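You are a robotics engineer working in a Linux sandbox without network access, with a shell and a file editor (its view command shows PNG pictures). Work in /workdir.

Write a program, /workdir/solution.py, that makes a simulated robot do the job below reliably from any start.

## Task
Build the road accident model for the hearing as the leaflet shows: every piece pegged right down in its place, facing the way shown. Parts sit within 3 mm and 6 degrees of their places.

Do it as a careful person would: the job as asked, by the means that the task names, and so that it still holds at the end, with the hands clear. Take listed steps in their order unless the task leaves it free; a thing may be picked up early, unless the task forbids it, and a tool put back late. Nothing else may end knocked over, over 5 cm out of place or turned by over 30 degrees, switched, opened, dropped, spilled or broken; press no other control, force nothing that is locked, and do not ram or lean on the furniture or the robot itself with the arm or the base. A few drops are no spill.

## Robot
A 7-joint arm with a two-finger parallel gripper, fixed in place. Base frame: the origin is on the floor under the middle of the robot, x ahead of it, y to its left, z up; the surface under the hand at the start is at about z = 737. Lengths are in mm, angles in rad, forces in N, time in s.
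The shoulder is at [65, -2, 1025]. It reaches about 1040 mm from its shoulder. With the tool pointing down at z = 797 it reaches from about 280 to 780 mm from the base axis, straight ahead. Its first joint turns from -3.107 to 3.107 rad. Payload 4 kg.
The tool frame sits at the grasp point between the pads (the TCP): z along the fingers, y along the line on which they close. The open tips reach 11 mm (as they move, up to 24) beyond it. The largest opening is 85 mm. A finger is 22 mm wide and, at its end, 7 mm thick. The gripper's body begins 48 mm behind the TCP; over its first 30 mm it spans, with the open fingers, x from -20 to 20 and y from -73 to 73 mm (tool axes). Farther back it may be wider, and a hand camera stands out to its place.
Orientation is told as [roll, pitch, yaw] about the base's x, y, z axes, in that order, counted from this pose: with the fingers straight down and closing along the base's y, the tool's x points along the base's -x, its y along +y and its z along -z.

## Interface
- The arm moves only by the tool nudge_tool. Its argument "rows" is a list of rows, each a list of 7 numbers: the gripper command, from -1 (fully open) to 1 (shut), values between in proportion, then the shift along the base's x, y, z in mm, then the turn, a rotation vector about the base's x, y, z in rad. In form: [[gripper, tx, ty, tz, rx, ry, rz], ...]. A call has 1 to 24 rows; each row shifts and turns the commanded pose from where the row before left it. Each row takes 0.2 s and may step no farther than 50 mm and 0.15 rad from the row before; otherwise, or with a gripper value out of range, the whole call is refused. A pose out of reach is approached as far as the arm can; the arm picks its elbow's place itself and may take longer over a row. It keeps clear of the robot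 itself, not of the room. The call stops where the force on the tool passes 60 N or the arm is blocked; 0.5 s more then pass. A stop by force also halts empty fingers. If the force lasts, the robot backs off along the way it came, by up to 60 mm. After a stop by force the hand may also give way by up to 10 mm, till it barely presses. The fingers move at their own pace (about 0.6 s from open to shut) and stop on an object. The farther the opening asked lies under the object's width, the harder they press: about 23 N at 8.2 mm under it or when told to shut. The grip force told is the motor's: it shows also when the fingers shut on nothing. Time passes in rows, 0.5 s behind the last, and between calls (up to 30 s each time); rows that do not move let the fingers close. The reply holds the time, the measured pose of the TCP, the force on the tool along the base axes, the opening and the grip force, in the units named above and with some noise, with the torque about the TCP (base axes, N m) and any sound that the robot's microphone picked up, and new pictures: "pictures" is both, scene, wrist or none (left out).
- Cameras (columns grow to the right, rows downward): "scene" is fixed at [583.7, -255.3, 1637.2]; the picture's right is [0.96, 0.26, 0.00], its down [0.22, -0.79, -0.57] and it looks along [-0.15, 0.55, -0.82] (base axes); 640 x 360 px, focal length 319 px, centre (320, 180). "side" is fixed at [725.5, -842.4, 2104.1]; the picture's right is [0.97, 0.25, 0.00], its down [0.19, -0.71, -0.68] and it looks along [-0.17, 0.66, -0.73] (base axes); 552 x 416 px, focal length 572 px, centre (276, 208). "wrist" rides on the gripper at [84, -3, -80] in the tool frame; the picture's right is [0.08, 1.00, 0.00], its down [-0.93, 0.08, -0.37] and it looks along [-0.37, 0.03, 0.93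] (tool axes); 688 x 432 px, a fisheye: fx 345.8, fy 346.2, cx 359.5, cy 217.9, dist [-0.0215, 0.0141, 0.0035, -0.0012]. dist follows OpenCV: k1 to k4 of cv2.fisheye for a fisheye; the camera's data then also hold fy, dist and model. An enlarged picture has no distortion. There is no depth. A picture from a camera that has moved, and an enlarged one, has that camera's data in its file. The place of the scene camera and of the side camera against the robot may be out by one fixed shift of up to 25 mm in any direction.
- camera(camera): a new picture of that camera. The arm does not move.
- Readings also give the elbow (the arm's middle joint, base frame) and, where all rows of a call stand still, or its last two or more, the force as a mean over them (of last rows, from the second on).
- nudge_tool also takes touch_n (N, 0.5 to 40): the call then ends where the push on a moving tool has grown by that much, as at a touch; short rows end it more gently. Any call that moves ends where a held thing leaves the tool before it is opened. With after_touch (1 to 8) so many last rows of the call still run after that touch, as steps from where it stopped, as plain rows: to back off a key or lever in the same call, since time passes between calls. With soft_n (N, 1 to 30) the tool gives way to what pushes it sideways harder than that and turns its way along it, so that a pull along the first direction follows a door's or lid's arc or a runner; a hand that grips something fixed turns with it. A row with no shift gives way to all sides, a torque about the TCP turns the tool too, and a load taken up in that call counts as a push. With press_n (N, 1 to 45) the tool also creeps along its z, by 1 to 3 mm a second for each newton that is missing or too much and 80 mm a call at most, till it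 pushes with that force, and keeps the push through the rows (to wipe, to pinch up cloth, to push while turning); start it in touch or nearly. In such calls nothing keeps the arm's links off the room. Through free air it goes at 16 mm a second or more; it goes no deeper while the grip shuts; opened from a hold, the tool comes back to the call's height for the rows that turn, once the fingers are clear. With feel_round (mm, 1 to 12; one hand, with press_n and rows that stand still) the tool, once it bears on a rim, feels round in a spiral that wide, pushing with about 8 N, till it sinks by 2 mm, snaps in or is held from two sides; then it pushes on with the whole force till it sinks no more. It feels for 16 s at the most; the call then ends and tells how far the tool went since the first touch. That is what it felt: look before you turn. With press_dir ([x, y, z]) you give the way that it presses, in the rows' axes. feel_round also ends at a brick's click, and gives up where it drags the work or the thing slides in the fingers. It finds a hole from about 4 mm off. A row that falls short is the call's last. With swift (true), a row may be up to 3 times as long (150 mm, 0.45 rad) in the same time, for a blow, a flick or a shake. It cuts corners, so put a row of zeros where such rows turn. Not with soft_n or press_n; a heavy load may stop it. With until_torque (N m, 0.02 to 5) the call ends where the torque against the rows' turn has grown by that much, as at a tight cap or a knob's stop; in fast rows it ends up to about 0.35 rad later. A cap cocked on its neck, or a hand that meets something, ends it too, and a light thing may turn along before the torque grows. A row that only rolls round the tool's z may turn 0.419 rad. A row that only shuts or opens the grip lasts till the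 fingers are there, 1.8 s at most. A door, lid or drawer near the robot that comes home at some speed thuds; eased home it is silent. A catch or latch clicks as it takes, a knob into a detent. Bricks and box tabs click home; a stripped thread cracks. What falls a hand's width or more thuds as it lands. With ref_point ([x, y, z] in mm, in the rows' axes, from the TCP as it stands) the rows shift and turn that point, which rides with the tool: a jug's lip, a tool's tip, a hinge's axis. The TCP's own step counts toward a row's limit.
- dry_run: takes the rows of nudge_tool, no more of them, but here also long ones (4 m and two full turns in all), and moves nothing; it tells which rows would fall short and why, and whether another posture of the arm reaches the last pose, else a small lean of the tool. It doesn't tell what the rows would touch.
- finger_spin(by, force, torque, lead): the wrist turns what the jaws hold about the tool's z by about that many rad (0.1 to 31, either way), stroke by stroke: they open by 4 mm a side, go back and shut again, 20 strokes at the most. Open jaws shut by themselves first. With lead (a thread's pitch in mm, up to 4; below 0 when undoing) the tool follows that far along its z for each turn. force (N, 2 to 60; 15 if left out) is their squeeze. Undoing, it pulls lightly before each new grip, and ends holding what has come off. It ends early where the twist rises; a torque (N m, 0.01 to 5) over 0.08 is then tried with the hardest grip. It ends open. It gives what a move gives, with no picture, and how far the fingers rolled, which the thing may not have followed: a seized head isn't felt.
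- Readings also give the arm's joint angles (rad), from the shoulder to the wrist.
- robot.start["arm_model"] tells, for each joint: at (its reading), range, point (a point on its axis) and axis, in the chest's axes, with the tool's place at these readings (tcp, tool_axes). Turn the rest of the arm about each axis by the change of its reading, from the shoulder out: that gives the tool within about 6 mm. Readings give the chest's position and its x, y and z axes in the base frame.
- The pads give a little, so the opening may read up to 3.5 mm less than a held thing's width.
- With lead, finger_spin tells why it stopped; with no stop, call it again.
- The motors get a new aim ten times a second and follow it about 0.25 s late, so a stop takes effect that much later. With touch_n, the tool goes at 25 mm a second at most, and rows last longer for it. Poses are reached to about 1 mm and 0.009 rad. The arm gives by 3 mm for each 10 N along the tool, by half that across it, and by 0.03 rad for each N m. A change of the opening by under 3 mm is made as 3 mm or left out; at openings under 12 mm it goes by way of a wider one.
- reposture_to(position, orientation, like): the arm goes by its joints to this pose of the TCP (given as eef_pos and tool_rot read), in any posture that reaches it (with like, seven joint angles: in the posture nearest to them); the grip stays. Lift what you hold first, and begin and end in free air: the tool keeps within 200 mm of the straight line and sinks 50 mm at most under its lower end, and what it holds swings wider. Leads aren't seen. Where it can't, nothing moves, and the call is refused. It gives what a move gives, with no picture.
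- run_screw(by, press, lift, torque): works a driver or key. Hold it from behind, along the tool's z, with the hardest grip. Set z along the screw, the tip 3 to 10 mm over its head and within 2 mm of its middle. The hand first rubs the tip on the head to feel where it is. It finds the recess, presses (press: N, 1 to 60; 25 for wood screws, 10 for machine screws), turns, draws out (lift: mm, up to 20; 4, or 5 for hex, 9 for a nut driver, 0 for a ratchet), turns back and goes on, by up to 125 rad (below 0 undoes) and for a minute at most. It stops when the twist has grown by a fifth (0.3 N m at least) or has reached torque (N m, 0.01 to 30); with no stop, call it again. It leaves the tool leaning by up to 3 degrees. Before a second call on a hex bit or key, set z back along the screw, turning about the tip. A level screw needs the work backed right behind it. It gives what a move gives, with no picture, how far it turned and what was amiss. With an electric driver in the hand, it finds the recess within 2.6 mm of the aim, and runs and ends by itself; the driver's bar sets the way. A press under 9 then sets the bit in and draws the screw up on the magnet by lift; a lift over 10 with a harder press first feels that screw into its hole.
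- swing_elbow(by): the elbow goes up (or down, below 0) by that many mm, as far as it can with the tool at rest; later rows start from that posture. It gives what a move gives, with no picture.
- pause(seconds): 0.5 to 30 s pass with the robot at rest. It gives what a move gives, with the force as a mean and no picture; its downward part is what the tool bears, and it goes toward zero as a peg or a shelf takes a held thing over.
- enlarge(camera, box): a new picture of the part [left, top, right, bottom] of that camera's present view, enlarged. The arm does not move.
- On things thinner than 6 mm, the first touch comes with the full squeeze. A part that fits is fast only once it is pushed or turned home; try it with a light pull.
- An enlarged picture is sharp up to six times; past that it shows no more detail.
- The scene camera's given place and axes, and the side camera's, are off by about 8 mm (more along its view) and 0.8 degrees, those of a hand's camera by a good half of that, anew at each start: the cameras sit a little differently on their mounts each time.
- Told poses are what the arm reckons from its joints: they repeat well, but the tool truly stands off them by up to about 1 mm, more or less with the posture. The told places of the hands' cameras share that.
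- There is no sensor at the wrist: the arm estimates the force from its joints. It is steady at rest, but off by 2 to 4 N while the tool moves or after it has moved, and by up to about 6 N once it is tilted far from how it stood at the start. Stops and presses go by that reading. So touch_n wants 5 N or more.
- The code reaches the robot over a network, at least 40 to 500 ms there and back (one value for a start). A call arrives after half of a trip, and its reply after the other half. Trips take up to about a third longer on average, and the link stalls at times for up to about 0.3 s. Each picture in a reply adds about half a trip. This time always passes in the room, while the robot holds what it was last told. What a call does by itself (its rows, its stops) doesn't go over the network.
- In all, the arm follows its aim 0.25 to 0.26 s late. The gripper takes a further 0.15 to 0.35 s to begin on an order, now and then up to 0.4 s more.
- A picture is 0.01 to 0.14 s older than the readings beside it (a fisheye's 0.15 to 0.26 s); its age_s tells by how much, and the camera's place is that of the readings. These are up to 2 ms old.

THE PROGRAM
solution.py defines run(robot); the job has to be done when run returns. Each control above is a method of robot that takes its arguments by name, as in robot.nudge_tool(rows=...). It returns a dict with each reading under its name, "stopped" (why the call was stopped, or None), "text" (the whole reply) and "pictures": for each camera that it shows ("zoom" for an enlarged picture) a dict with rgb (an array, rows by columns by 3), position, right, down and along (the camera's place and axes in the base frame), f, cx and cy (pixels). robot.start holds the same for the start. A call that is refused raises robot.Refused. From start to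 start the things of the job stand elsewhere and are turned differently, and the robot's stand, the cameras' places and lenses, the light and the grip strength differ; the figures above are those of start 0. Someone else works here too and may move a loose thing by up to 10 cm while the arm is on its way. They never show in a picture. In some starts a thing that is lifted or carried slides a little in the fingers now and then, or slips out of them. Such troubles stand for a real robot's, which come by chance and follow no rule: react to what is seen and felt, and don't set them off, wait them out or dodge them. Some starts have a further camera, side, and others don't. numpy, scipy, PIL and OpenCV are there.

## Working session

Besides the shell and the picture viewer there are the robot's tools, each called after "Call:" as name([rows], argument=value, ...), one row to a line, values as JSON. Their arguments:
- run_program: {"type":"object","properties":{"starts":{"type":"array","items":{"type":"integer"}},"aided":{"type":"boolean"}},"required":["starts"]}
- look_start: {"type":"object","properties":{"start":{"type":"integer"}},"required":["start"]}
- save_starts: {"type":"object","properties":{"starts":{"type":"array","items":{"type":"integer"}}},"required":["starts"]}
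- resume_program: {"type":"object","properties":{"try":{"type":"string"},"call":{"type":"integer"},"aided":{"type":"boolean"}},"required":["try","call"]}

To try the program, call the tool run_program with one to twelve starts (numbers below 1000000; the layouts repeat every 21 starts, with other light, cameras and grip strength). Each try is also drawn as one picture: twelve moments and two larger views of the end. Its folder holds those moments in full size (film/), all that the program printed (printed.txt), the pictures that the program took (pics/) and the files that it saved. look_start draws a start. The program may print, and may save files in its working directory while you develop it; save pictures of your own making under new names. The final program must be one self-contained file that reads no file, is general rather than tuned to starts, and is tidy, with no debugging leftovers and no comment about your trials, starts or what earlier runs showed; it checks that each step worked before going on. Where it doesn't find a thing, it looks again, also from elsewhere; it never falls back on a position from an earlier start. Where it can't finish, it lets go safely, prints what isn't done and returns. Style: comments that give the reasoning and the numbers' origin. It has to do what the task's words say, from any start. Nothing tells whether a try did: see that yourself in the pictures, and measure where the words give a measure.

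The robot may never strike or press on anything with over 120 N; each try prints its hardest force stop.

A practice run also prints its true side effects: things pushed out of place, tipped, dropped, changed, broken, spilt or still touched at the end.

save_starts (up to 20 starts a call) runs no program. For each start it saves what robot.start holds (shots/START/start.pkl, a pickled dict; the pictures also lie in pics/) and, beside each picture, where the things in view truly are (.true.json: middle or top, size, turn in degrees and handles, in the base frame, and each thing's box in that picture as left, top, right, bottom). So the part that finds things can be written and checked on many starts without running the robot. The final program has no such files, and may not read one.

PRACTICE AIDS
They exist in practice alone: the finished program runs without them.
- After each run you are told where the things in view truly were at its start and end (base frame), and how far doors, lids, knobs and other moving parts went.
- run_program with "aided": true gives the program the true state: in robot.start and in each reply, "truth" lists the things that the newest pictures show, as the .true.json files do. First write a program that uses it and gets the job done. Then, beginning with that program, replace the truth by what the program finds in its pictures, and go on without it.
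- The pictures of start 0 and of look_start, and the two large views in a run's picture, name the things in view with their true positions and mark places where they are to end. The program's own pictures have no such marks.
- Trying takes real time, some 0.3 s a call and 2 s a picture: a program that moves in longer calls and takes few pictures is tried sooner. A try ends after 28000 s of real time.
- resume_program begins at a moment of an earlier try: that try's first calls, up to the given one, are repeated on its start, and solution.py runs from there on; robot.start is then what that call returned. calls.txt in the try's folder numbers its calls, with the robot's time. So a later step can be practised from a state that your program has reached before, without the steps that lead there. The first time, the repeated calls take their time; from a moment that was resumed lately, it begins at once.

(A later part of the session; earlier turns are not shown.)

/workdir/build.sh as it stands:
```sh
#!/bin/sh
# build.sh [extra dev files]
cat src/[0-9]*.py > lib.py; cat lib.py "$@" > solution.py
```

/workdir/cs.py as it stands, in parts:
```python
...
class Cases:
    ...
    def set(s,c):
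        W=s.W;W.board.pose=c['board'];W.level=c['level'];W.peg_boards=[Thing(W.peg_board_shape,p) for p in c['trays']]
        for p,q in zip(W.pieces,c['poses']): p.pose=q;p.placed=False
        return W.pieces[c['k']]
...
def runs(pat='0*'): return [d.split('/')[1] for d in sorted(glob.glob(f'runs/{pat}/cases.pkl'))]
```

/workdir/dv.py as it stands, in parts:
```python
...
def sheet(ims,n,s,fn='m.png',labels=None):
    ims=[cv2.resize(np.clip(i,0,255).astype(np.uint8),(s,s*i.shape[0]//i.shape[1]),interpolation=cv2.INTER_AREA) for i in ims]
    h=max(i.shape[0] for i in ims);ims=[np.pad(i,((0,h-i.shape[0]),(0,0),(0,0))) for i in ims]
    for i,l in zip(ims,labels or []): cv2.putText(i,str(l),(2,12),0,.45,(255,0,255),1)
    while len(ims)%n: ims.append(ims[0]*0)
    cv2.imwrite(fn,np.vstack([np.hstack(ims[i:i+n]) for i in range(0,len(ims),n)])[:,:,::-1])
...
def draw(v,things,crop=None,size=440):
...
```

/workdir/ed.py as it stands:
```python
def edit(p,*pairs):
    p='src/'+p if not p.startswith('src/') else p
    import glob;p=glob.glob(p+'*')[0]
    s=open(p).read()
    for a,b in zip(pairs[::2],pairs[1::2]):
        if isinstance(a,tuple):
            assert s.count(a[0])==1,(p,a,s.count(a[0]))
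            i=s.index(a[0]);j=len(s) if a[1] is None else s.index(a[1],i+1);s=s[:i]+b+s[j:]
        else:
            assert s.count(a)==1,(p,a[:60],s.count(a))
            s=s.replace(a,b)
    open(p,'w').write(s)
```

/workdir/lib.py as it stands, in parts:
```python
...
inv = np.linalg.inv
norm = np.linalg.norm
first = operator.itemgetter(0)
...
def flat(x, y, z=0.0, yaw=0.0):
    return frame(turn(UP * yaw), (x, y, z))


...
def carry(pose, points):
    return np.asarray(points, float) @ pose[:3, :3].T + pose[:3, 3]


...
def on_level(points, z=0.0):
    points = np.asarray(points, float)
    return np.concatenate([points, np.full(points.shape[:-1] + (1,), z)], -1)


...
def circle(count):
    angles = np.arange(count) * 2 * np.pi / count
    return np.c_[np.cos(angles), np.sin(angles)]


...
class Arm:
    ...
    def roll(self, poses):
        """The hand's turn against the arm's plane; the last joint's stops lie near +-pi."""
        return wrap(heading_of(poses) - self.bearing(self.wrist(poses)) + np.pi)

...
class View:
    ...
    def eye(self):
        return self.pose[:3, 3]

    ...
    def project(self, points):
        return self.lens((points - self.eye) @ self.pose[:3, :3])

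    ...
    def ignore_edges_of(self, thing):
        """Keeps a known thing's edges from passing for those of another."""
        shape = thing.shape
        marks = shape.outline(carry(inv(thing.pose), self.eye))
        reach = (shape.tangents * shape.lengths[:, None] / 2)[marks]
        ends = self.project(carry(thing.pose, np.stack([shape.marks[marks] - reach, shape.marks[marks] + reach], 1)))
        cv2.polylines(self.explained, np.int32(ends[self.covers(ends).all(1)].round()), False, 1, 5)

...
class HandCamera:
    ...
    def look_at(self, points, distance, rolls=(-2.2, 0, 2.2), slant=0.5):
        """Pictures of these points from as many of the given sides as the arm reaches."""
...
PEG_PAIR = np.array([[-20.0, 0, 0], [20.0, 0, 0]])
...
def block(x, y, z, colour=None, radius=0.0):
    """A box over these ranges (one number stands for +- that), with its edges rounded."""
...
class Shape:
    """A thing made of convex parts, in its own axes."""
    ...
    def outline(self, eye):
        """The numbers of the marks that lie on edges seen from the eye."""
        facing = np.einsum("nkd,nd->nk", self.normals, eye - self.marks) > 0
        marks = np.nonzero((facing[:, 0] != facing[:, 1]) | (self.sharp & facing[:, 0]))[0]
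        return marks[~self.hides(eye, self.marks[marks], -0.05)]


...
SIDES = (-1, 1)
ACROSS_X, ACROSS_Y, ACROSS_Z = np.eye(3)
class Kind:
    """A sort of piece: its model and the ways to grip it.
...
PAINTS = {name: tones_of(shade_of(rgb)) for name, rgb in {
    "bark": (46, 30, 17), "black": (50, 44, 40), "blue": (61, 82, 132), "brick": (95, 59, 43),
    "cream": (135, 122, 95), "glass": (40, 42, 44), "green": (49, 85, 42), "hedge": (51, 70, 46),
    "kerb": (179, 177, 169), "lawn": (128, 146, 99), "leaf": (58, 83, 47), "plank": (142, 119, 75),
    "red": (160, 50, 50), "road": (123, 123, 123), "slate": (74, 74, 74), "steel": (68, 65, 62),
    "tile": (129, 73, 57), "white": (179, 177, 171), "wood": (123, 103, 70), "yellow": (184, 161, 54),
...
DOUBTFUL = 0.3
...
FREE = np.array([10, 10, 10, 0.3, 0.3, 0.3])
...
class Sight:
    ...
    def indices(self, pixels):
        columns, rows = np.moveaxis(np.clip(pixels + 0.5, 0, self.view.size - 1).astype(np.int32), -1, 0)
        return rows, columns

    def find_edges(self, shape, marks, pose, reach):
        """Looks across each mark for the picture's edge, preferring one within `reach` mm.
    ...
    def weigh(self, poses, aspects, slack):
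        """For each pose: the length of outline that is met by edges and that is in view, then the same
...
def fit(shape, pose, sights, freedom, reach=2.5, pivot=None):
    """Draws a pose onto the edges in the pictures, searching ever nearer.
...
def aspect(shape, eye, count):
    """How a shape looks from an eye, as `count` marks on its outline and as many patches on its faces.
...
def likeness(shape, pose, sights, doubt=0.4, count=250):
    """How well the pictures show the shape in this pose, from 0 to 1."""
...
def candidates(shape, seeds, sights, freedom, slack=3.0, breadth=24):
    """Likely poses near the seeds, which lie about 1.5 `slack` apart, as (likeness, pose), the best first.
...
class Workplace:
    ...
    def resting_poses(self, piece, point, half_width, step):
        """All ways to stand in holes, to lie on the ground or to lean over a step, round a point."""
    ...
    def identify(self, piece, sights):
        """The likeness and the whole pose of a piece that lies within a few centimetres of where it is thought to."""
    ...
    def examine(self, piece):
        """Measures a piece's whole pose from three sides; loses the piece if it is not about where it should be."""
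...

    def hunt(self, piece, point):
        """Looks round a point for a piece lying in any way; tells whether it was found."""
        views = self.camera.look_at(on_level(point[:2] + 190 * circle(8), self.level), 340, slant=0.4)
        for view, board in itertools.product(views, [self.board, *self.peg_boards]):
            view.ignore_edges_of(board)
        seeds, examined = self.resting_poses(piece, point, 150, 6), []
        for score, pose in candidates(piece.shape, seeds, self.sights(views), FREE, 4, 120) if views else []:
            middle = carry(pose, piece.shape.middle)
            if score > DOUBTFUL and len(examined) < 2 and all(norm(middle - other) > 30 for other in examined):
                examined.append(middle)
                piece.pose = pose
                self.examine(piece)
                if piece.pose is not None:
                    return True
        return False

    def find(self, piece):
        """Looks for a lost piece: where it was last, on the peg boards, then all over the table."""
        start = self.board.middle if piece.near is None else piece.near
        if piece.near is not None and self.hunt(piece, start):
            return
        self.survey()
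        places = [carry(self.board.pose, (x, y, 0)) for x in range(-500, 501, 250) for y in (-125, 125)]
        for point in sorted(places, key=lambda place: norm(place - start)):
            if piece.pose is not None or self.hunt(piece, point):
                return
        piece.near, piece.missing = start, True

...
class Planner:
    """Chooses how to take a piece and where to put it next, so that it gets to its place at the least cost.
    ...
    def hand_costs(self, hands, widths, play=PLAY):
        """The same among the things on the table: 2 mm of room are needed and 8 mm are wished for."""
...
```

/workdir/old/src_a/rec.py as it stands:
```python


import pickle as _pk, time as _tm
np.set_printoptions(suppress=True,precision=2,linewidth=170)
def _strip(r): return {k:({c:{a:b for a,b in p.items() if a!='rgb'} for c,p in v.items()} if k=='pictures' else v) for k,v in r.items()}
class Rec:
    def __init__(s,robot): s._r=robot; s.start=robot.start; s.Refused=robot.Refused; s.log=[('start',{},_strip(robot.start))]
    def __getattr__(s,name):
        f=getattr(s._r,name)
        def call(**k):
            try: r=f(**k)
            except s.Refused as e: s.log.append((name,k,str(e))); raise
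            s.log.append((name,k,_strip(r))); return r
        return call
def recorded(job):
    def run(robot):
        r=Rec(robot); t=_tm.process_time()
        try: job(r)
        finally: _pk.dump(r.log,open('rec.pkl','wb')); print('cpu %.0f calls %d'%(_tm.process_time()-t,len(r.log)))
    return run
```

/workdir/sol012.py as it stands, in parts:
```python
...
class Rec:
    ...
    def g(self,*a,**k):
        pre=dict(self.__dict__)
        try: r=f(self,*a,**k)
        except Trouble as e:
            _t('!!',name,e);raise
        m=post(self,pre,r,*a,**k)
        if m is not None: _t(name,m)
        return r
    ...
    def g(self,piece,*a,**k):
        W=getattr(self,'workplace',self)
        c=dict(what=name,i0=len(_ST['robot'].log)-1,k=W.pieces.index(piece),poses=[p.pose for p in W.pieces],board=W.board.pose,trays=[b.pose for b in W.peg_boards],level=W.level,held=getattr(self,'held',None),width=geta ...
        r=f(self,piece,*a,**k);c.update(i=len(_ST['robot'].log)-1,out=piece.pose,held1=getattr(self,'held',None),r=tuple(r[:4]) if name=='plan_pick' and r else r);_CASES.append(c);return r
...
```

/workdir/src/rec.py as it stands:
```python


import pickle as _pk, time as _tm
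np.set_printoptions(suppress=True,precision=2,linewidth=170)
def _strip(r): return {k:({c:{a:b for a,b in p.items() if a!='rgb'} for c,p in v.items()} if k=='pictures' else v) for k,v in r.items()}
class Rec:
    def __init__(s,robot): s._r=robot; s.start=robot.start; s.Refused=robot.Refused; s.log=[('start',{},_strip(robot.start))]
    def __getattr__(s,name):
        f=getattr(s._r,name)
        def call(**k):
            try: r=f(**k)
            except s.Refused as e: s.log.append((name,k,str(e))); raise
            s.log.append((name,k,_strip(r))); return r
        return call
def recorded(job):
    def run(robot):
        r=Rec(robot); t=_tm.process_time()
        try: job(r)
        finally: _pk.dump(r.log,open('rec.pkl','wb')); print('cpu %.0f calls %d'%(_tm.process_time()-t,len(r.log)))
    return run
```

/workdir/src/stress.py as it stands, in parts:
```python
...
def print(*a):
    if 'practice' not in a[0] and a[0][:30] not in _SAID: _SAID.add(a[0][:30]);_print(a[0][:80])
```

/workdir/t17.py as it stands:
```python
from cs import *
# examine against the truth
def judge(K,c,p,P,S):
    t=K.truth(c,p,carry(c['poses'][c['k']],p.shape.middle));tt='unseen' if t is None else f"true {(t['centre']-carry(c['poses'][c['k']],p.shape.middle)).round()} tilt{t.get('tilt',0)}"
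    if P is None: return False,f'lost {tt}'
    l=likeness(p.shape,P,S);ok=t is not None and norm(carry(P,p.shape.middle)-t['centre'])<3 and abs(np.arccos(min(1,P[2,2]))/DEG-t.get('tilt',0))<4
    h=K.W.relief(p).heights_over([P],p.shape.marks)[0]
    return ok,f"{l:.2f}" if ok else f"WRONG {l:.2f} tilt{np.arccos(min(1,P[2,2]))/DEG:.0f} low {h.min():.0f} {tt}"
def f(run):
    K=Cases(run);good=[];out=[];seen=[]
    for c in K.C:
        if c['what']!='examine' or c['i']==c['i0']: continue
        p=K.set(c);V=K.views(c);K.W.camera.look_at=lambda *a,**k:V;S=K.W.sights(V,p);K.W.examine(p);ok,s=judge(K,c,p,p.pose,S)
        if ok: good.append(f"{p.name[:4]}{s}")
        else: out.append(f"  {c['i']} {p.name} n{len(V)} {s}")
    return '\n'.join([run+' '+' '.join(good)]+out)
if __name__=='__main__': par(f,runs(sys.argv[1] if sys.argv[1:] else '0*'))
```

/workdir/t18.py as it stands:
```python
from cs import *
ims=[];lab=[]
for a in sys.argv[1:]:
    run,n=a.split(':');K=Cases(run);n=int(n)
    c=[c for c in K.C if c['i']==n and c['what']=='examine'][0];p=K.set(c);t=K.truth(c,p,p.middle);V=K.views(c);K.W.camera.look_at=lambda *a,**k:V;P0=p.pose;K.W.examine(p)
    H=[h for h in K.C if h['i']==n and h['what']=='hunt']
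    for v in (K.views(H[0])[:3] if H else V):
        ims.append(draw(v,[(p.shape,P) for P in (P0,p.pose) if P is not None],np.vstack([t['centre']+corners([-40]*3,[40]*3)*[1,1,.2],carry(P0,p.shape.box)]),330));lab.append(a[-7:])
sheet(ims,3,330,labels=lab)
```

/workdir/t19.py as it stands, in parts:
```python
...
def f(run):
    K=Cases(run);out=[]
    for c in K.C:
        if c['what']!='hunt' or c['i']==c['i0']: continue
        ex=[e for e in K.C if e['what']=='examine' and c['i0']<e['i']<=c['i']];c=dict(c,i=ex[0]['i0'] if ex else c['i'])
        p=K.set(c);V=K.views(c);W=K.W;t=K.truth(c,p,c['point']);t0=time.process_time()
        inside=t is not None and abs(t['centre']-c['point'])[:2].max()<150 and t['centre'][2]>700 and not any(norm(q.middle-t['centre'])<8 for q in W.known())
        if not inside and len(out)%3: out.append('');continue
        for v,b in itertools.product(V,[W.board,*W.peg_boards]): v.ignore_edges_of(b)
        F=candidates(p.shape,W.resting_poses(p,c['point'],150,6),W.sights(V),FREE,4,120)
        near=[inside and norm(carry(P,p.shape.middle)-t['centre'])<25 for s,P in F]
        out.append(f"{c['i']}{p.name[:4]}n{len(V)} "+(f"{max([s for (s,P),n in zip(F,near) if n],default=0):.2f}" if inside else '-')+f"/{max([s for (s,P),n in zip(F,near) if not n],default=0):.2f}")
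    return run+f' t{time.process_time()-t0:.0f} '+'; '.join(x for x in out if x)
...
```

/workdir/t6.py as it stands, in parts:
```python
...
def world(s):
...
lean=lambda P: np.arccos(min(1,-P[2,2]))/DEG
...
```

```bash
cd /workdir && python - <<'E'
from ed import edit
edit('70_',('    def hunt(','    def find(self'),'''    def spot(self, piece, views, point):
        """Likely poses within 150 mm of a point, the best first.

        Searching tile by tile keeps a patch that is rich in edges from crowding out the others."""
        for view, board in itertools.product(views, [self.board, *self.peg_boards]):
            view.ignore_edges_of(board)
        sights, found = self.sights(views), []
        for tile in itertools.product((-117, -39, 39, 117), repeat=2):
            found += candidates(piece.shape, self.resting_poses(piece, point[:2] + tile, 36, 6), sights, FREE, 4, 23)
        return sorted(found, key=first, reverse=True)

    def hunt(self, piece, point):
        """Looks round a point for a piece lying in any way; tells whether it was found."""
        views = self.camera.look_at(on_level(point[:2] + 190 * circle(8), self.level), 340, slant=0.4)
        examined = []
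        for score, pose in self.spot(piece, views, point) if views else []:
            middle = carry(pose, piece.shape.middle)
            if score > DOUBTFUL and len(examined) < 2 and all(norm(middle - other) > 30 for other in examined):
                examined.append(middle)
                piece.pose = pose
                self.examine(piece)
                if piece.pose is not None:
                    return True
        return False

''')
s=open('t19.py').read()
s=s.replace("        for v,b in itertools.product(V,[W.board,*W.peg_boards]): v.ignore_edges_of(b)\n","").replace("candidates(p.shape,W.resting_poses(p,c['point'],150,6),W.sights(V),FREE,4,120)","W.spot(p,V,c['point'])").replace("or c['i']==c['i0']: continue","or c['i']==c['i0'] or os.environ.get('N','') not in K.W.pieces[c['k']].name: continue")
open('t19.py','w').write(s)
E
./build.sh; N=lamp python t19.py '012_start10[03]'; python - <<'E'
from t6 import *
B,W=world(0);p=W.pieces[10];P=Planner(W,p);g=P.grasps;print(P.eye)
a=P.hand_costs(p.pose@g.tools,g.widths);b=P.hand_costs(W.board.pose@p.place@g.tools,g.widths)
for k in np.argsort(a+b+g.costs)[:8]: print(g.widths[k],round(lean(g.tools[k])),a[k].round(1),b[k].round(1),g.costs[k].round(1))
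for k in [k for k in np.argsort(a+b+g.costs) if g.widths[k]==66][:4]: print(g.widths[k],round(lean(g.tools[k])),a[k].round(1),b[k].round(1),g.costs[k].round(1),B.arm.roll(p.pose@g.tools[k]),B.arm.roll(W.board.pose@p.place@g.tools[k]))
E
```

```text
012_start100 t34 431stren3 0.79/0.34; 515stren3 0.77/0.37; 572stren3 0.73/0.35
012_start103 t34 899stren3 0.59/0.45
(np.float64(84.0), np.float64(-2.0), np.float64(-80.0))
66.0 0 0.0 0.0 0.3
66.0 6 0.3 0.1 0.3
66.0 0 0.0 0.0 1.2
66.0 6 0.9 0.1 0.4
28.0 0 0.0 0.0 1.5
66.0 0 1.5 0.0 0.0
28.0 0 0.0 0.0 1.5
66.0 6 0.3 0.1 1.2
66.0 0 0.0 0.0 0.3 0.6310112533344139 -0.15265935113380635
66.0 6 0.3 0.1 0.3 0.6025094521736913 -0.14147729513331697
66.0 0 0.0 0.0 1.2 0.6310112533344139 -0.15265935113380635
66.0 6 0.9 0.1 0.4 0.661924041031162 -0.16574313430595566
```

```bash
cd /workdir && cat > t21.py <<'E'
from cs import *
ims=[];lab=[]
for run in runs():
    K=Cases(run)
    for c in K.C:
        p=K.set(c)
        if p.name!='bus shelter' or c['what']!='examine' or c['out'] is None: continue
        V=K.views(c);S=K.W.sights(V,p);s,P=K.W.identify(p,S)
        for v in V: ims.append(draw(v,[(Shape(p.shape.parts,1),P)],carry(P,p.shape.hull)*1,440));lab.append(f"{c['i']} {s:.2f}")
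sheet(ims[:6],3,440,labels=lab)
E
rm m.png; python t21.py
```

```text
(no output)
```

View /workdir/m.png

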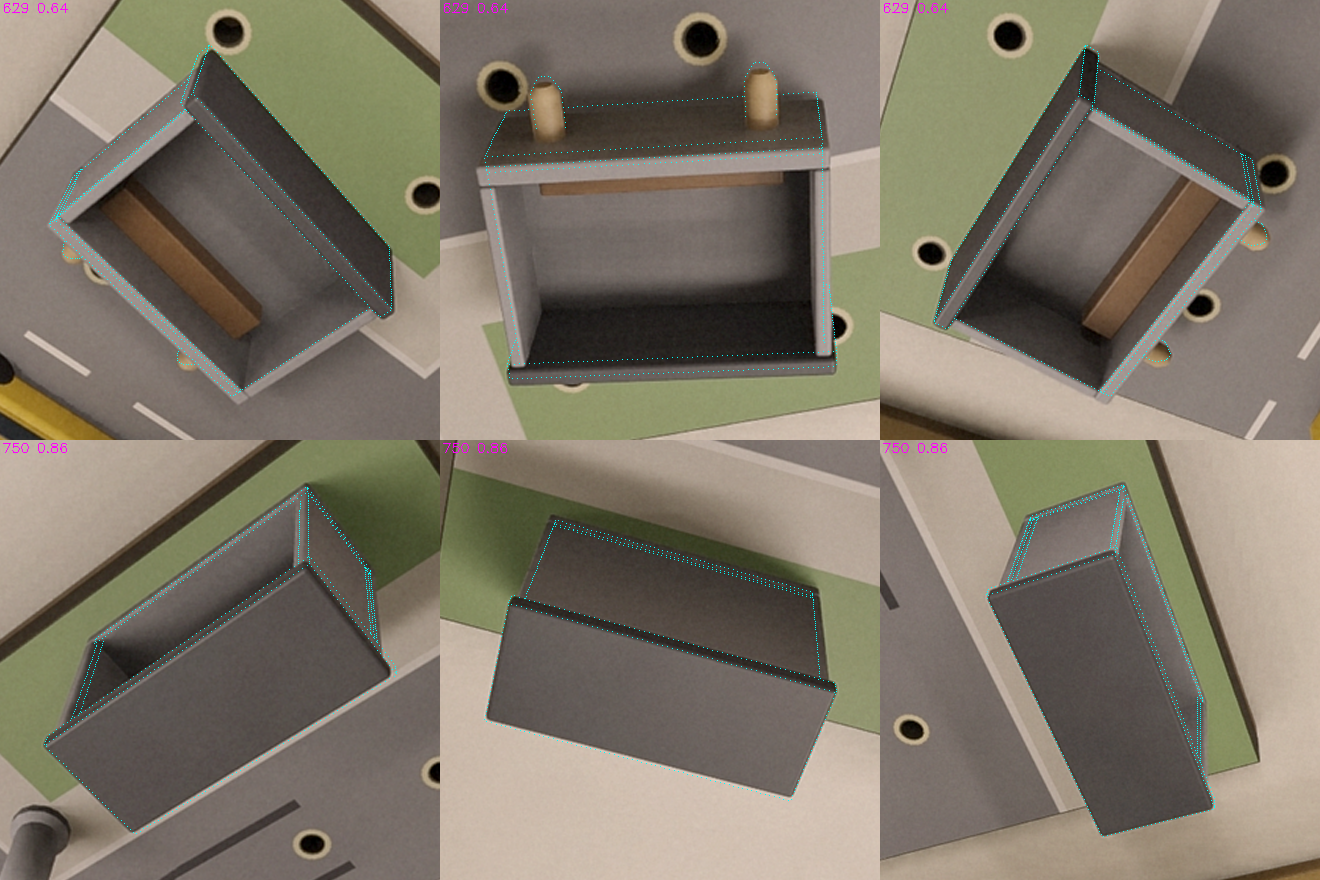

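```bash
cd /workdir && cat > t22.py <<'E'
from cs import *
from scipy.optimize import least_squares
G=[]
for run in runs():
    K=Cases(run)
    for c in K.C:
        p=K.set(c)
        if p.name=='bus shelter' and c['what']=='examine' and c['out'] is not None: V=K.views(c);S=K.W.sights(V,p);G.append([K.W.identify(p,S)[1],S])
def mk(a):
    L,D,b,t,H,T,bl,by,b0,b1,RL,RD,sy=a
    parts=[block(L,D,(0,b),'steel'),block(L,(D-t,D),(b,H),'steel'),block(RL,RD,(H,T),'slate'),block(bl,(by,D-t),(b0,b1),'bark')]+[block(((L-t)*e,L*e),(-sy,D-t),(b,H),'steel') for e in SIDES]
    return Kind(parts,PEG_PAIR,[]).shape
a=np.array([31,12,3,2.5,44,47,25,-1,14,17.5,33,14,12.])
def score(a,refit=False):
    s=mk(a);t=0
    for g in G:
        if refit: g[0]=fit(s,g[0],g[1],FREE,1)
        for S in g[1]:
            m=s.outline(carry(inv(g[0]),S.view.eye));o,_,w=S.find_edges(s,m,g[0],.4);t+=w.sum()/s.lengths[m].sum()
    return t/9
for it in range(4):
    b=score(a,True)
    for k in range(len(a)):
        r=[(score(a+d*np.eye(len(a))[k]),d) for d in ((-2,-1,-.5,0,.5,1,2) if 6<=k<=9 and it<2 else (-.4,-.2,0,.2,.4))];a[k]+=max(r)[1]
    print(round(b,3),a)
print([round(likeness(mk(a),*g),2) for g in G])
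for P,Ss in G:
  for S in Ss:
    s=mk(a);v=S.view;A=aspect(s,carry(inv(P),v.eye),250);r,cc=S.indices(v.project(carry(P,A[0][500:])));w=S.weigh(P[None],[x[None] for x in A],.5)[:,0]
    print(f'{w[0]/w[1]:.2f} {w[2]/w[3]:.2f}',*[(n,np.median((v.rgb*v.gain)[r,cc][m],0).round().tolist()) for n in('steel','slate','bark') for m in [abs(A[3]-PAINTS[n]).sum(1)<1e-4] if m.sum()>8])
E
python t22.py
```

```text
0.347 [31.  12.   3.   2.1 43.6 47.  27.   1.  16.  19.5 33.  13.8 12.4]
0.362 [31.  12.   3.   1.7 43.4 47.  29.   3.  18.  21.5 32.6 13.8 12.8]
0.38 [31.  12.   3.   1.3 43.4 47.  29.4  3.4 18.4 21.9 32.6 13.8 12.4]
0.397 [31.  12.   3.   1.3 43.4 47.  29.8  3.8 18.8 22.3 32.6 13.8 12.4]
[0.7, 0.87, 0.62]
0.77 0.85 ('steel', [78.0, 73.0, 71.0]) ('slate', [46.0, 45.0, 45.0])
0.80 0.85 ('steel', [69.0, 64.0, 55.0]) ('slate', [26.0, 25.0, 24.0])
0.91 0.85 ('steel', [82.0, 73.0, 60.0]) ('slate', [59.0, 57.0, 54.0])
0.91 0.99 ('steel', [76.0, 73.0, 74.0]) ('slate', [73.0, 72.0, 71.0])
0.87 0.98 ('steel', [57.0, 53.0, 49.0]) ('slate', [90.0, 90.0, 89.0])
0.86 0.99 ('steel', [96.0, 96.0, 96.0]) ('slate', [67.0, 68.0, 68.0])
0.70 0.72 ('steel', [68.0, 62.0, 55.0]) ('slate', [61.0, 55.0, 46.0])
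0.86 0.82 ('steel', [80.0, 76.0, 68.0]) ('slate', [85.0, 86.0, 86.0])
0.82 0.82 ('steel', [98.0, 93.0, 82.0]) ('slate', [121.0, 123.0, 121.0])
```

```bash
cd /workdir && python - <<'E'
s=open('t22.py').read()
s=s.replace("def mk(a):","for g in G:\n    if g[0][2,1]>.5: g[0]=g[0]@flat(0,0,0,np.pi);g[0]=fit(K.W.pieces[10].shape,g[0],g[1],FREE);print('flipped')\ndef mk(a):")
s=s.replace("t+=w.sum()/s.lengths[m].sum()","t+=(w.sum()-.15*s.lengths[m].sum())/500").replace("((-2,-1,-.5,0,.5,1,2) if","((-3,-2,-1,-.5,0,.5,1,2,3) if")
s+="sheet([draw(S.view,[(Shape(mk(a).parts,1),P)],carry(P,mk(a).hull),330) for P,Ss in G[::2] for S in Ss[::2]],4,330)\n"
open('t22.py','w').write(s)
E
rm m.png; python t22.py
```

```text
flipped
flipped
0.274 [31.2 12.   3.4  2.5 43.6 47.  24.5  1.  13.  17.5 32.8 14.  12.4]
0.367 [31.4 12.2  3.8  2.5 43.4 47.  27.5  1.5 13.  17.5 32.8 14.  12.6]
0.44 [31.6 12.4  3.8  2.7 43.4 47.  27.7  1.5 12.8 17.5 32.8 14.  12.6]
0.47 [31.8 12.4  4.   2.7 43.4 47.  27.9  1.5 12.8 17.5 32.8 14.  12.8]
[0.65, 0.89, 0.61]
0.83 0.81 ('steel', [80.0, 72.0, 71.0]) ('slate', [46.0, 44.0, 44.0]) ('bark', [70.0, 64.0, 56.0])
0.85 0.77 ('steel', [86.0, 85.0, 84.0]) ('slate', [25.0, 24.0, 23.0]) ('bark', [108.0, 91.0, 81.0])
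0.78 0.80 ('steel', [79.0, 73.0, 59.0]) ('slate', [76.0, 77.0, 66.0]) ('bark', [102.0, 100.0, 98.0])
0.89 0.99 ('steel', [76.0, 73.0, 70.0]) ('slate', [73.0, 72.0, 73.0])
0.90 0.99 ('steel', [55.0, 53.0, 49.0]) ('slate', [89.0, 90.0, 88.0])
0.91 0.98 ('steel', [103.0, 102.0, 103.0]) ('slate', [66.0, 66.0, 66.0])
0.81 0.75 ('steel', [66.0, 62.0, 60.0]) ('slate', [60.0, 54.0, 45.0]) ('bark', [56.0, 41.0, 27.0])
0.79 0.73 ('steel', [80.0, 74.0, 68.0]) ('slate', [23.0, 22.0, 21.0]) ('bark', [101.0, 101.0, 95.0])
0.81 0.79 ('steel', [98.0, 94.0, 83.0]) ('slate', [86.0, 89.0, 87.0]) ('bark', [125.0, 125.0, 125.0])
```

View /workdir/m.png

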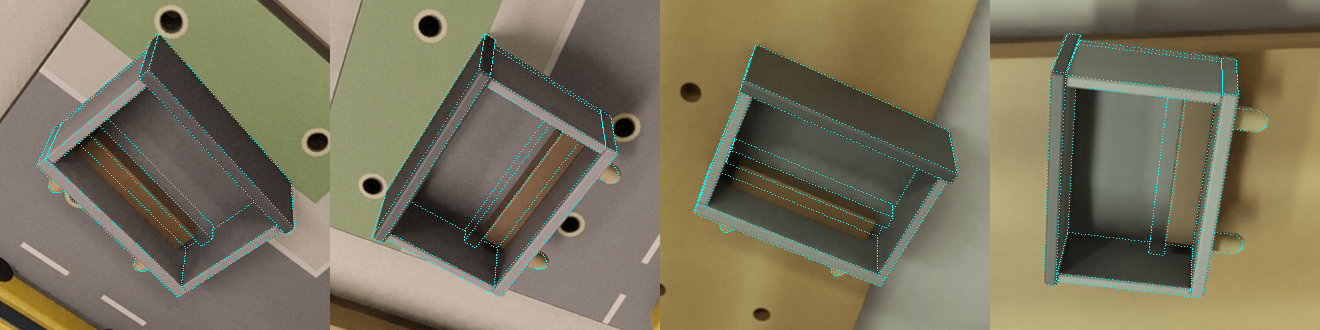

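```bash
cd /workdir && sed -i 's/a=np.array(\[31,12,3,2.5,44,47,25,-1,14,17.5,33,14,12.\])/a=np.array([31.7,12.5,3.8,2.7,43.5,47,25,1,4,13,33,14,12.5])/; s/(-3,-2,-1,-.5,0,.5,1,2,3)/(-1,-.5,0,.5,1)/' t22.py; rm m.png; python t22.py
```

```text
flipped
flipped
0.495 [31.9 12.5  3.8  2.7 43.3 47.  24.   2.   4.5 13.  33.  14.  12.9]
0.543 [31.9 12.5  4.   2.7 43.3 47.  24.   2.5  4.5 13.  33.  13.8 13.1]
0.559 [31.9 12.5  4.   2.7 43.3 47.  23.8  2.5  4.5 13.  33.  13.8 13.1]
0.563 [31.9 12.5  4.   2.7 43.3 47.  24.   2.5  4.5 13.  32.8 13.8 13.1]
[0.8, 0.88, 0.77]
0.93 0.92 ('steel', [79.0, 79.0, 79.0]) ('slate', [45.0, 43.0, 43.0]) ('bark', [70.0, 51.0, 30.0])
0.91 0.84 ('steel', [95.0, 95.0, 94.0]) ('slate', [26.0, 24.0, 23.0])
0.87 0.90 ('steel', [69.0, 66.0, 61.0]) ('slate', [63.0, 60.0, 58.0]) ('bark', [102.0, 78.0, 56.0])
0.94 0.99 ('steel', [79.0, 75.0, 71.0]) ('slate', [73.0, 72.0, 71.0])
0.91 0.99 ('steel', [61.0, 57.0, 53.0]) ('slate', [91.0, 91.0, 91.0])
0.83 0.98 ('steel', [99.0, 102.0, 101.0]) ('slate', [67.0, 68.0, 68.0])
0.94 0.84 ('steel', [67.0, 66.0, 65.0]) ('slate', [60.0, 55.0, 46.0]) ('bark', [71.0, 52.0, 32.0])
0.91 0.81 ('steel', [90.0, 90.0, 89.0]) ('slate', [23.0, 23.0, 21.0]) ('bark', [104.0, 82.0, 58.0])
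0.93 0.86 ('steel', [97.0, 96.0, 91.0]) ('slate', [64.0, 62.0, 58.0]) ('bark', [120.0, 98.0, 76.0])
```

View /workdir/m.png

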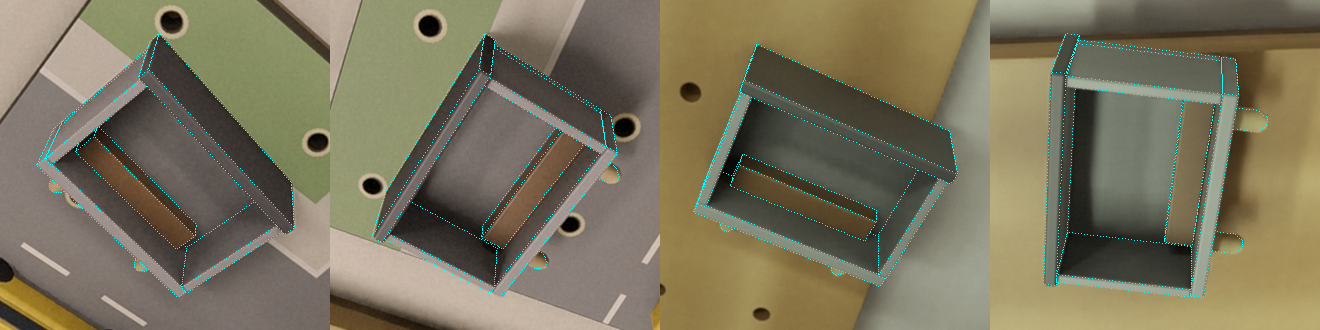

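```bash
cd /workdir && python - <<'E'
from ed import edit
edit('55_',('    parts = [block(30.7, 12','    grips = [(ACROSS_X, (0, 0, 44)'),'''    parts = [block(31.9, 12.7, (0, 4), "steel"), block(31.9, (9.9, 12.7), (4, 43.3), "steel"),
             block(32.9, 13.9, (43.3, 47), "slate"), block(24, (2.5, 9.9), (4, 13), "bench")]
    parts += [block((29.2 * end, 31.9 * end), (-12.7, 12.7), (4, 43.3), "steel") for end in SIDES]
''','(0, 0, 20), 61.4, 2)','(0, 0, 20), 64, 2)')
edit('60_',('    "bark": (46','# True poses'),'''    "bark": (46, 30, 17), "bench": (88, 66, 44), "black": (50, 44, 40), "blue": (61, 82, 132),
    "brick": (95, 59, 43), "cream": (135, 122, 95), "glass": (40, 42, 44), "green": (49, 85, 42),
    "hedge": (51, 70, 46), "kerb": (179, 177, 169), "lawn": (128, 146, 99), "leaf": (58, 83, 47),
    "plank": (142, 119, 75), "red": (160, 50, 50), "road": (123, 123, 123), "slate": (68, 68, 67),
    "steel": (74, 72, 69), "tile": (129, 73, 57), "white": (179, 177, 171), "wood": (123, 103, 70),
    "yellow": (184, 161, 54), "zinc": (132, 132, 130)}.items()}

''')
E
./build.sh; cat > t21.py <<'E'
from cs import *
ims=[];lab=[]
for run,ns in (('012_start104',[55]),('012_start103',[582]),('012_start100',[253]),('012_start105',[283])):
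    K=Cases(run)
    for c in K.C:
        p=K.set(c)
        if c['what']!='examine' or c['i'] not in ns: continue
        V=K.views(c);S=K.W.sights(V,p);s,P=K.W.identify(p,S)
        for v in V[:2]: ims.append(draw(v,[(Shape(p.shape.parts,1),P)],carry(P,p.shape.hull)*1,330));lab.append(f"{c['i']} {s:.2f}")
sheet(ims,4,330,labels=lab)
E
rm m.png; python t21.py
```

```text
(no output)
```

View /workdir/m.png

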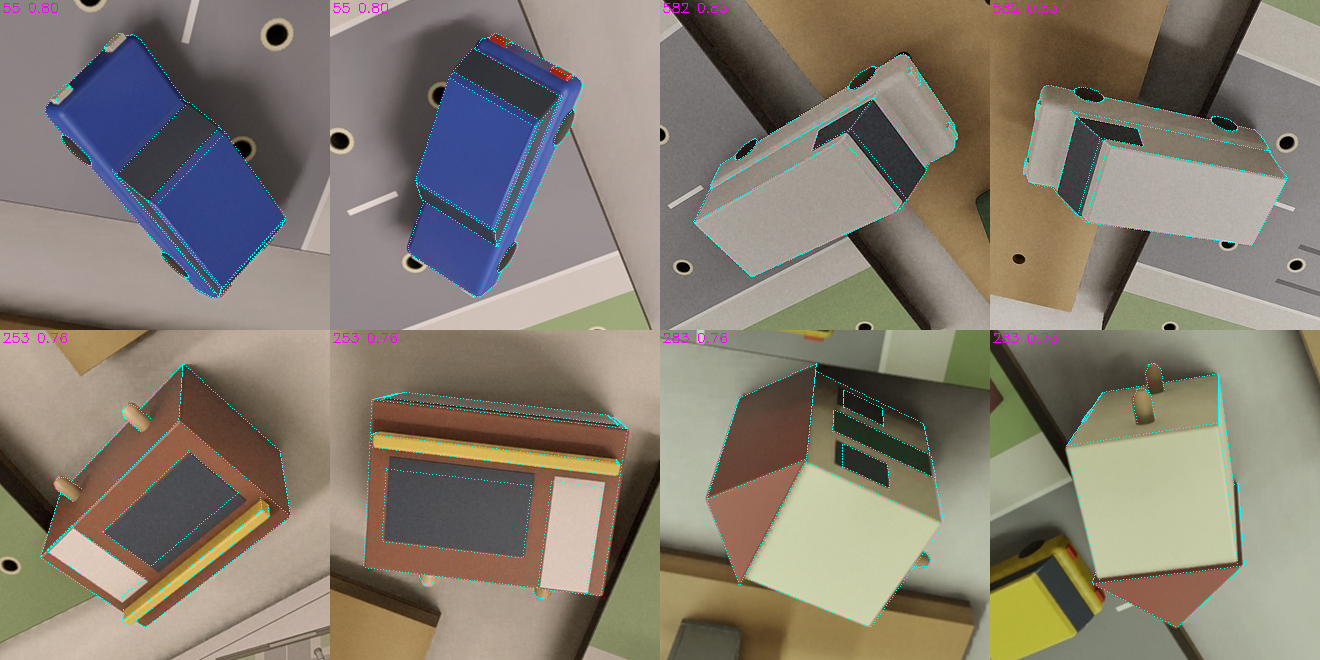

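```bash
cd /workdir && python - <<'E'
from ed import edit
edit('55_','front, (9.3, 32), "glass"','front, (9.3, 35.5), "glass"','front, (18.3, 34), "glass"','front, (18.3, 37.6), "glass"')
E
./build.sh
python t15.py '012_start10[01]' | cut -c1-110; nohup python t10.py 'range(160)' > mc.txt 2>&1 &
sleep 480; wc -l mc.txt; grep -E 'FAIL|LOOP|Error' mc.txt
```

```text
012_start100 n64 mean [1.7 0.7] max [12.8  2.7]
  649 bus sh w66.0 0.68 d[-6.7  0.3 10.9] a-1.0 tilt3 s[-0. -0. -0.]
  770 bus sh w28.0 0.82 d[-3.3 -0.4  1.4] a1.6 tilt0 s[-0.  0. -0.]
  773 bus sh w28.0 0.76 d[-4.1 -0.2  2. ] a1.9 tilt4 s[-0.  0. -0.]
  775 bus sh w28.0 0.79 d[-3.4  0.   2. ] a2.0 tilt1 s[0. 0. 0.]
  779 bus sh w28.0 0.78 d[-1.4  0.   0.5] a2.7 tilt0 s[0. 0. 0.]
012_start101 n38 mean [1.3 0.4] max [2.  1.2]
160 mc.txt
115 traffic light [-1.  0. -0.] [-120.   52.    7.] gap 8: FAIL t3
```

```bash
cd /workdir && grep -E 'van|car' mc.txt | grep L | sed 's/  */ /g' | cut -c1-130 | head -14; awk -F+ '{c[NF]++} END{for(k in c) print k,c[k]}' mc.txt; grep -c shove mc.txt; ./build.sh src/rec.py src/trace.py src/stress.py
```

```text
11 red car [-0. 0. -1.] [188. -76. 20.] gap 58: w34:37/sk7>69L9.4+w34:0 t2
30 red car [ 0. 1. -0.1] [-191. 58. 17.] gap 8: w26:30>69L7.6+w34:0 t2
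34 blue car [-0. 0. -1.] [59. 84. 19.] gap 96: w34:42>63L9.4+w34:0 t2
35 red car [-0. -1. -0.1] [182. 24. 17.] gap 97: w26:25>72L7.9+w34:0 t2
48 red car [-0. -1. -0.1] [-131. 11. 18.] gap 60: w26:30>69L7.6+w34:0 t2
49 blue car [-0. -1. -0.1] [148. -64. 18.] gap 53: w26:29>69L7.6+w34:0 t2
60 yellow car [ 0. 1. -0.1] [-322. -75. 17.] gap 30: w26:26>68L9.1+w34:0 t2
65 yellow car [-0. 0. -1.] [ 11. -85. 19.] gap 9: w34:54>56L9.1+w34:0 t2
81 blue car [-0. -1. -0.1] [250. -75. 17.] gap 32: w26:24>72L7.9+w34:0 t1
94 blue car [ 0. 1. -0.1] [29. 29. 18.] gap 162: w26:25>72L7.9+w34:0 t2
112 yellow car [-0. 0. -1.] [127. 5. 19.] gap 21: w34:47>57L9.4+w34:0 t2
113 van [ 0. 1. -0.1] [-256. -194. 19.] gap 67: w40:31>71L7.3+w38:0 t2
116 van [-0. -1. -0.1] [-90. 11. 19.] gap 12: w40:53>27L1.9+w38:65>30 t2
126 van [ 0. 1. -0.1] [-177. 35. 19.] gap 62: w40:41>67L7.0+w38:0 t2
1 66
2 86
3 6
4 2
2
```

Call:
run_program(starts=[106,107,108,109], aided=true)

```text
start 106: the program ran to its end; ended at 1643 s after 693 calls; force stops 0; side effects: none; picture: runs/015_start106/film.png
truly, at the start (base frame, mm): junction board middle [500.0, 357.0, 749.0], turned -33.0 degrees; blue model car middle [630.0, 15.0, 768.0], turned 135.0 degrees; model van middle [266.0, 557.0, 775.0], turned 148.0 degrees; model hedge middle [309.0, 624.0, 771.0], turned 148.0 degrees; model shop middle [349.0, 689.0, 779.0], turned -32.0 degrees; model traffic light middle [178.0, 589.0, 791.0], turned -11.0 degrees; model street lamp middle [215.0, 649.0, 806.0], turned -32.0 degrees; model tree middle [263.0, 724.0, 794.0], turned -83.0 degrees; yellow model car middle [685.0, 72.0, 768.0], turned -44.0 degrees; red model car middle [224.0, 489.0, 768.0], turned -31.0 degrees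; model bus shelter middle [741.0, 130.0, 777.0], turned 136.0 degrees; model house middle [796.0, 187.0, 786.0], turned 136.0 degrees; model traffic light middle [737.0, -6.0, 791.0], turned -95.0 degrees; model tree middle [793.0, 52.0, 794.0], turned -2.0 degrees; peg board middle [735.0, 80.0, 749.0], turned -44.0 degrees
truly, at the end (base frame, mm): junction board middle [500.0, 357.0, 749.0], turned -33.0 degrees; blue model car middle [540.0, 373.0, 768.0], turned -105.0 degrees; model van middle [400.0, 442.0, 775.0], turned 147.0 degrees; model hedge middle [492.0, 482.0, 771.0], turned -124.0 degrees; model shop middle [678.0, 361.0, 779.0], turned -33.0 degrees; model traffic light middle [487.0, 431.0, 791.0], turned -34.0 degrees; model street lamp middle [410.0, 317.0, 806.0], turned 146.0 degrees; model tree middle [528.0, 202.0, 794.0], turned 113.0 degrees; yellow model car middle [619.0, 293.0, 768.0], turned 146.0 degrees; red model car middle [463.0, 328.0, 768.0], turned -24.0 degrees; model bus shelter middle [325.0, 336.0, 777.0], turned 147.0 degrees; model house middle [435.0, 521.0, 786.0], turned -33.0 degrees; model traffic light middle [600.0, 357.0, 791.0], turned -34.0 degrees; model tree middle [578.0, 169.0, 794.0], turned 131.0 degrees; peg board middle [262.0, 607.0, 749.0], turned -32.0 degrees; leaflet middle [791.0, 521.0, 873.0], turned -44.0 degrees
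tree: stopped in row 9: the held thing left the tool; the commanded pose is now 
The model is built.
cpu 484 calls 694

start 107: the program ran to its end; ended at 2364 s after 819 calls; force stops 0; side effects: cm tree1 on the floor; picture: runs/015_start107/film.png
truly, at the start (base frame, mm): junction board middle [519.0, 370.0, 748.0], turned -68.0 degrees; blue model car middle [640.0, -9.0, 767.0], turned 144.0 degrees; model van middle [265.0, 570.0, 774.0], turned 152.0 degrees; model hedge middle [301.0, 641.0, 770.0], turned 153.0 degrees; model shop middle [336.0, 709.0, 778.0], turned -27.0 degrees; model traffic light middle [174.0, 594.0, 790.0], turned 76.0 degrees; model street lamp middle [206.0, 657.0, 805.0], turned -27.0 degrees; model tree middle [247.0, 736.0, 793.0], turned 89.0 degrees; yellow model car middle [228.0, 498.0, 767.0], turned 154.0 degrees; red model car middle [686.0, 56.0, 767.0], turned 144.0 degrees; model bus shelter middle [732.0, 122.0, 776.0], turned 145.0 degrees; model house middle [777.0, 188.0, 785.0], turned 145.0 degrees; model traffic light middle [750.0, -13.0, 790.0], turned -148.0 degrees; model tree middle [796.0, 53.0, 793.0], turned -11.0 degrees; peg board middle [256.0, 619.0, 748.0], turned -27.0 degrees
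truly, at the end (base frame, mm): junction board middle [519.0, 370.0, 748.0], turned -68.0 degrees; blue model car middle [562.0, 361.0, 767.0], turned -140.0 degrees; model van middle [487.0, 496.0, 774.0], turned 112.0 degrees; model hedge middle [584.0, 477.0, 770.0], turned -158.0 degrees; model shop middle [668.0, 272.0, 778.0], turned -68.0 degrees; model traffic light middle [551.0, 438.0, 790.0], turned -68.0 degrees; model street lamp middle [422.0, 390.0, 805.0], turned 111.0 degrees; model tree middle [453.0, 227.0, 793.0], turned -170.0 degrees; yellow model car middle [580.0, 249.0, 767.0], turned 111.0 degrees; red model car middle [473.0, 368.0, 767.0], turned -59.0 degrees; model bus shelter middle [364.0, 454.0, 776.0], turned 111.0 degrees; model house middle [561.0, 543.0, 785.0], turned -68.0 degrees; model traffic light middle [601.0, 313.0, 790.0], turned -68.0 degrees; model tree middle [549.0, 314.0, 20.0], turned 162.0 degrees; peg board middle [256.0, 619.0, 748.0], turned -27.0 degrees; leaflet middle [822.0, 547.0, 872.0], turned -44.0 degrees
traffic light: stopped in row 3: the held thing left the tool; the commanded pos
tree: it was not found
Not in place: tree.
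cpu 916 calls 820

start 108: the program ran to its end; ended at 1450 s after 577 calls; force stops 0; side effects: none; picture: runs/015_start108/film.png
truly, at the start (base frame, mm): junction board middle [503.0, 358.0, 742.0], turned -40.0 degrees; blue model car middle [721.0, 167.0, 761.0], turned -48.0 degrees; model van middle [662.0, 113.0, 768.0], turned -48.0 degrees; model hedge middle [603.0, 59.0, 764.0], turned -48.0 degrees; model shop middle [546.0, 8.0, 772.0], turned 132.0 degrees; model traffic light middle [739.0, 59.0, 784.0], turned -62.0 degrees; model street lamp middle [686.0, 11.0, 799.0], turned 132.0 degrees; model tree middle [620.0, -49.0, 787.0], turned 117.0 degrees; yellow model car middle [359.0, 670.0, 761.0], turned -46.0 degrees; red model car middle [302.0, 615.0, 761.0], turned -46.0 degrees; model bus shelter middle [244.0, 559.0, 770.0], turned -46.0 degrees; model house middle [187.0, 503.0, 779.0], turned -45.0 degrees; model traffic light middle [252.0, 695.0, 784.0], turned -157.0 degrees; model tree middle [195.0, 639.0, 787.0], turned -137.0 degrees; peg board middle [653.0, 64.0, 742.0], turned 132.0 degrees
truly, at the end (base frame, mm): junction board middle [503.0, 358.0, 742.0], turned -40.0 degrees; blue model car middle [545.0, 370.0, 761.0], turned -112.0 degrees; model van middle [414.0, 455.0, 768.0], turned 140.0 degrees; model hedge middle [510.0, 483.0, 764.0], turned 50.0 degrees; model shop middle [680.0, 342.0, 772.0], turned -40.0 degrees; model traffic light middle [602.0, 347.0, 784.0], turned -40.0 degrees; model street lamp middle [408.0, 330.0, 799.0], turned 140.0 degrees; model tree middle [558.0, 163.0, 787.0], turned 20.0 degrees; yellow model car middle [614.0, 280.0, 761.0], turned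 140.0 degrees; red model car middle [463.0, 335.0, 761.0], turned -30.0 degrees; model bus shelter middle [326.0, 359.0, 770.0], turned 140.0 degrees; model house middle [458.0, 530.0, 779.0], turned -40.0 degrees; model traffic light middle [499.0, 434.0, 784.0], turned -40.0 degrees; model tree middle [512.0, 202.0, 787.0], turned -136.0 degrees; peg board middle [252.0, 608.0, 742.0], turned 134.0 degrees
The model is built.
cpu 364 calls 578

start 109: the program crashed; ended at 1697 s after 636 calls; force stops 0; side effects: cm lamp is still touched; picture: runs/015_start109/film.png
truly, at the start (base frame, mm): junction board middle [515.0, 394.0, 746.0], turned -37.0 degrees; blue model car middle [679.0, -8.0, 765.0], turned -14.0 degrees; model van middle [237.0, 563.0, 772.0], turned 138.0 degrees; model hedge middle [291.0, 622.0, 768.0], turned 138.0 degrees; model shop middle [343.0, 679.0, 776.0], turned -42.0 degrees; model traffic light middle [156.0, 610.0, 788.0], turned 61.0 degrees; model street lamp middle [204.0, 663.0, 803.0], turned -42.0 degrees; model tree middle [264.0, 729.0, 791.0], turned 81.0 degrees; yellow model car middle [697.0, 70.0, 765.0], turned -13.0 degrees; red model car middle [184.0, 504.0, 765.0], turned 138.0 degrees; model bus shelter middle [715.0, 148.0, 774.0], turned 167.0 degrees; model house middle [733.0, 226.0, 783.0], turned -14.0 degrees; model traffic light middle [782.0, 30.0, 788.0], turned 68.0 degrees; model tree middle [800.0, 108.0, 791.0], turned -85.0 degrees; peg board middle [736.0, 102.0, 746.0], turned -13.0 degrees
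truly, at the end (base frame, mm): junction board middle [514.0, 392.0, 746.0], turned -37.0 degrees; blue model car middle [554.0, 406.0, 765.0], turned -110.0 degrees; model van middle [420.0, 483.0, 772.0], turned 143.0 degrees; model hedge middle [513.0, 517.0, 768.0], turned -127.0 degrees; model shop middle [691.0, 385.0, 776.0], turned -38.0 degrees; model traffic light middle [613.0, 386.0, 788.0], turned -37.0 degrees; model street lamp middle [420.0, 358.0, 831.0], turned 145.0 degrees; model tree middle [264.0, 729.0, 791.0], turned 81.0 degrees; yellow model car middle [629.0, 320.0, 765.0], turned 143.0 degrees; red model car middle [475.0, 366.0, 765.0], turned -27.0 degrees; model bus shelter middle [715.0, 148.0, 774.0], turned 167.0 degrees; model house middle [459.0, 561.0, 783.0], turned -37.0 degrees; model traffic light middle [506.0, 467.0, 788.0], turned -37.0 degrees; model tree middle [800.0, 108.0, 791.0], turned -85.0 degrees; peg board middle [242.0, 613.0, 746.0], turned -42.0 degrees; leaflet middle [704.0, 623.0, 870.0], turned -48.0 degrees
traffic light: stopped in row 3: the force on the tool changed by as much as was
street lamp: it is not between the pads
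street lamp: stopped in row 3: the held thing left the tool; the commanded pose 
cpu 511 calls 637
Traceback (most recent call last):
  File "solution.py", line 1875, in run
    try: job(r)
         ~~~^^^
  File "solution.py", line 1934, in run
    try: _run(robot)
         ~~~~^^^^^^^
  File "solution.py", line 1853, in run
    builder.build()
    ~~~~~~~~~~~~~^^
  File "solution.py", line 1844, in build
    self.bring(piece)
    ~~~~~~~~~~^^^^^^^
  File "solution.py", line 1828, in bring
    (self.peg_in if plan.stop.pegged else self.lay_down)(piece, plan.stop)
    ~~~~~~~~~~~~~~~~~~~~~~~~~~~~~~~~~~~~~~~~~~~~~~~~~~~~^^^^^^^^^^^^^^^^^^
  File "solution.py", line 1887, in g
    try: r=f(self,*a,**k)
           ~^^^^^^^^^^^^^
  File "solution.py", line 1760, in peg_in
    if self.press_home(piece, place, loose or attempt > 0):
       ~~~~~~~~~~~~~~~^^^^^^^^^^^^^^^^^^^^^^^^^^^^^^^^^^^^
  File "solution.py", line 1887, in g
    try: r=f(self,*a,**k)
           ~^^^^^^^^^^^^^
  File "solution.py", line 1742, in press_home
    self.look_in_hand(piece, place, knocked and height == HOVER)
    ~~~~~~~~~~~~~~~~~^^^^^^^^^^^^^^^^^^^^^^^^^^^^^^^^^^^^^^^^^^^
  File "solution.py", line 1926, in g
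    r=f(self,piece,*a,**k);c.update(i=len(_ST['robot'].log)-1,out=piece.pose,held1=getattr(self,'held',None),r=tuple(r[:4]) if name=='plan_pick' and r else r);_CASES.append(c);return r
  File "solution.py", line 1887, in g
    try: r=f(self,*a,**k)
           ~^^^^^^^^^^^^^
  File "solution.py", line 1673, in look_in_hand
    workplace.measure_board([view])
    ~~~~~~~~~~~~~~~~~~~~~~~^^^^^^^^
  File "solution.py", line 1187, in measure_board
    found = judge(pose) > RECOGNISED
            ~~~~~^^^^^^
  File "solution.py", line 1896, in likeness
    r=_lk(*a,**k);(_BK if k else _LK).append(r);return r
  File "solution.py", line 950, in likeness
    seen = aspect(shape, carry(inv(pose), sight.view.eye), count)
  File "solution.py", line 929, in aspect
    hits = hits[np.arange(count) * len(hits) // count]
           ~~~~^^^^^^^^^^^^^^^^^^^^^^^^^^^^^^^^^^^^^^^
IndexError: index 0 is out of bounds for axis 0 with size 0
```

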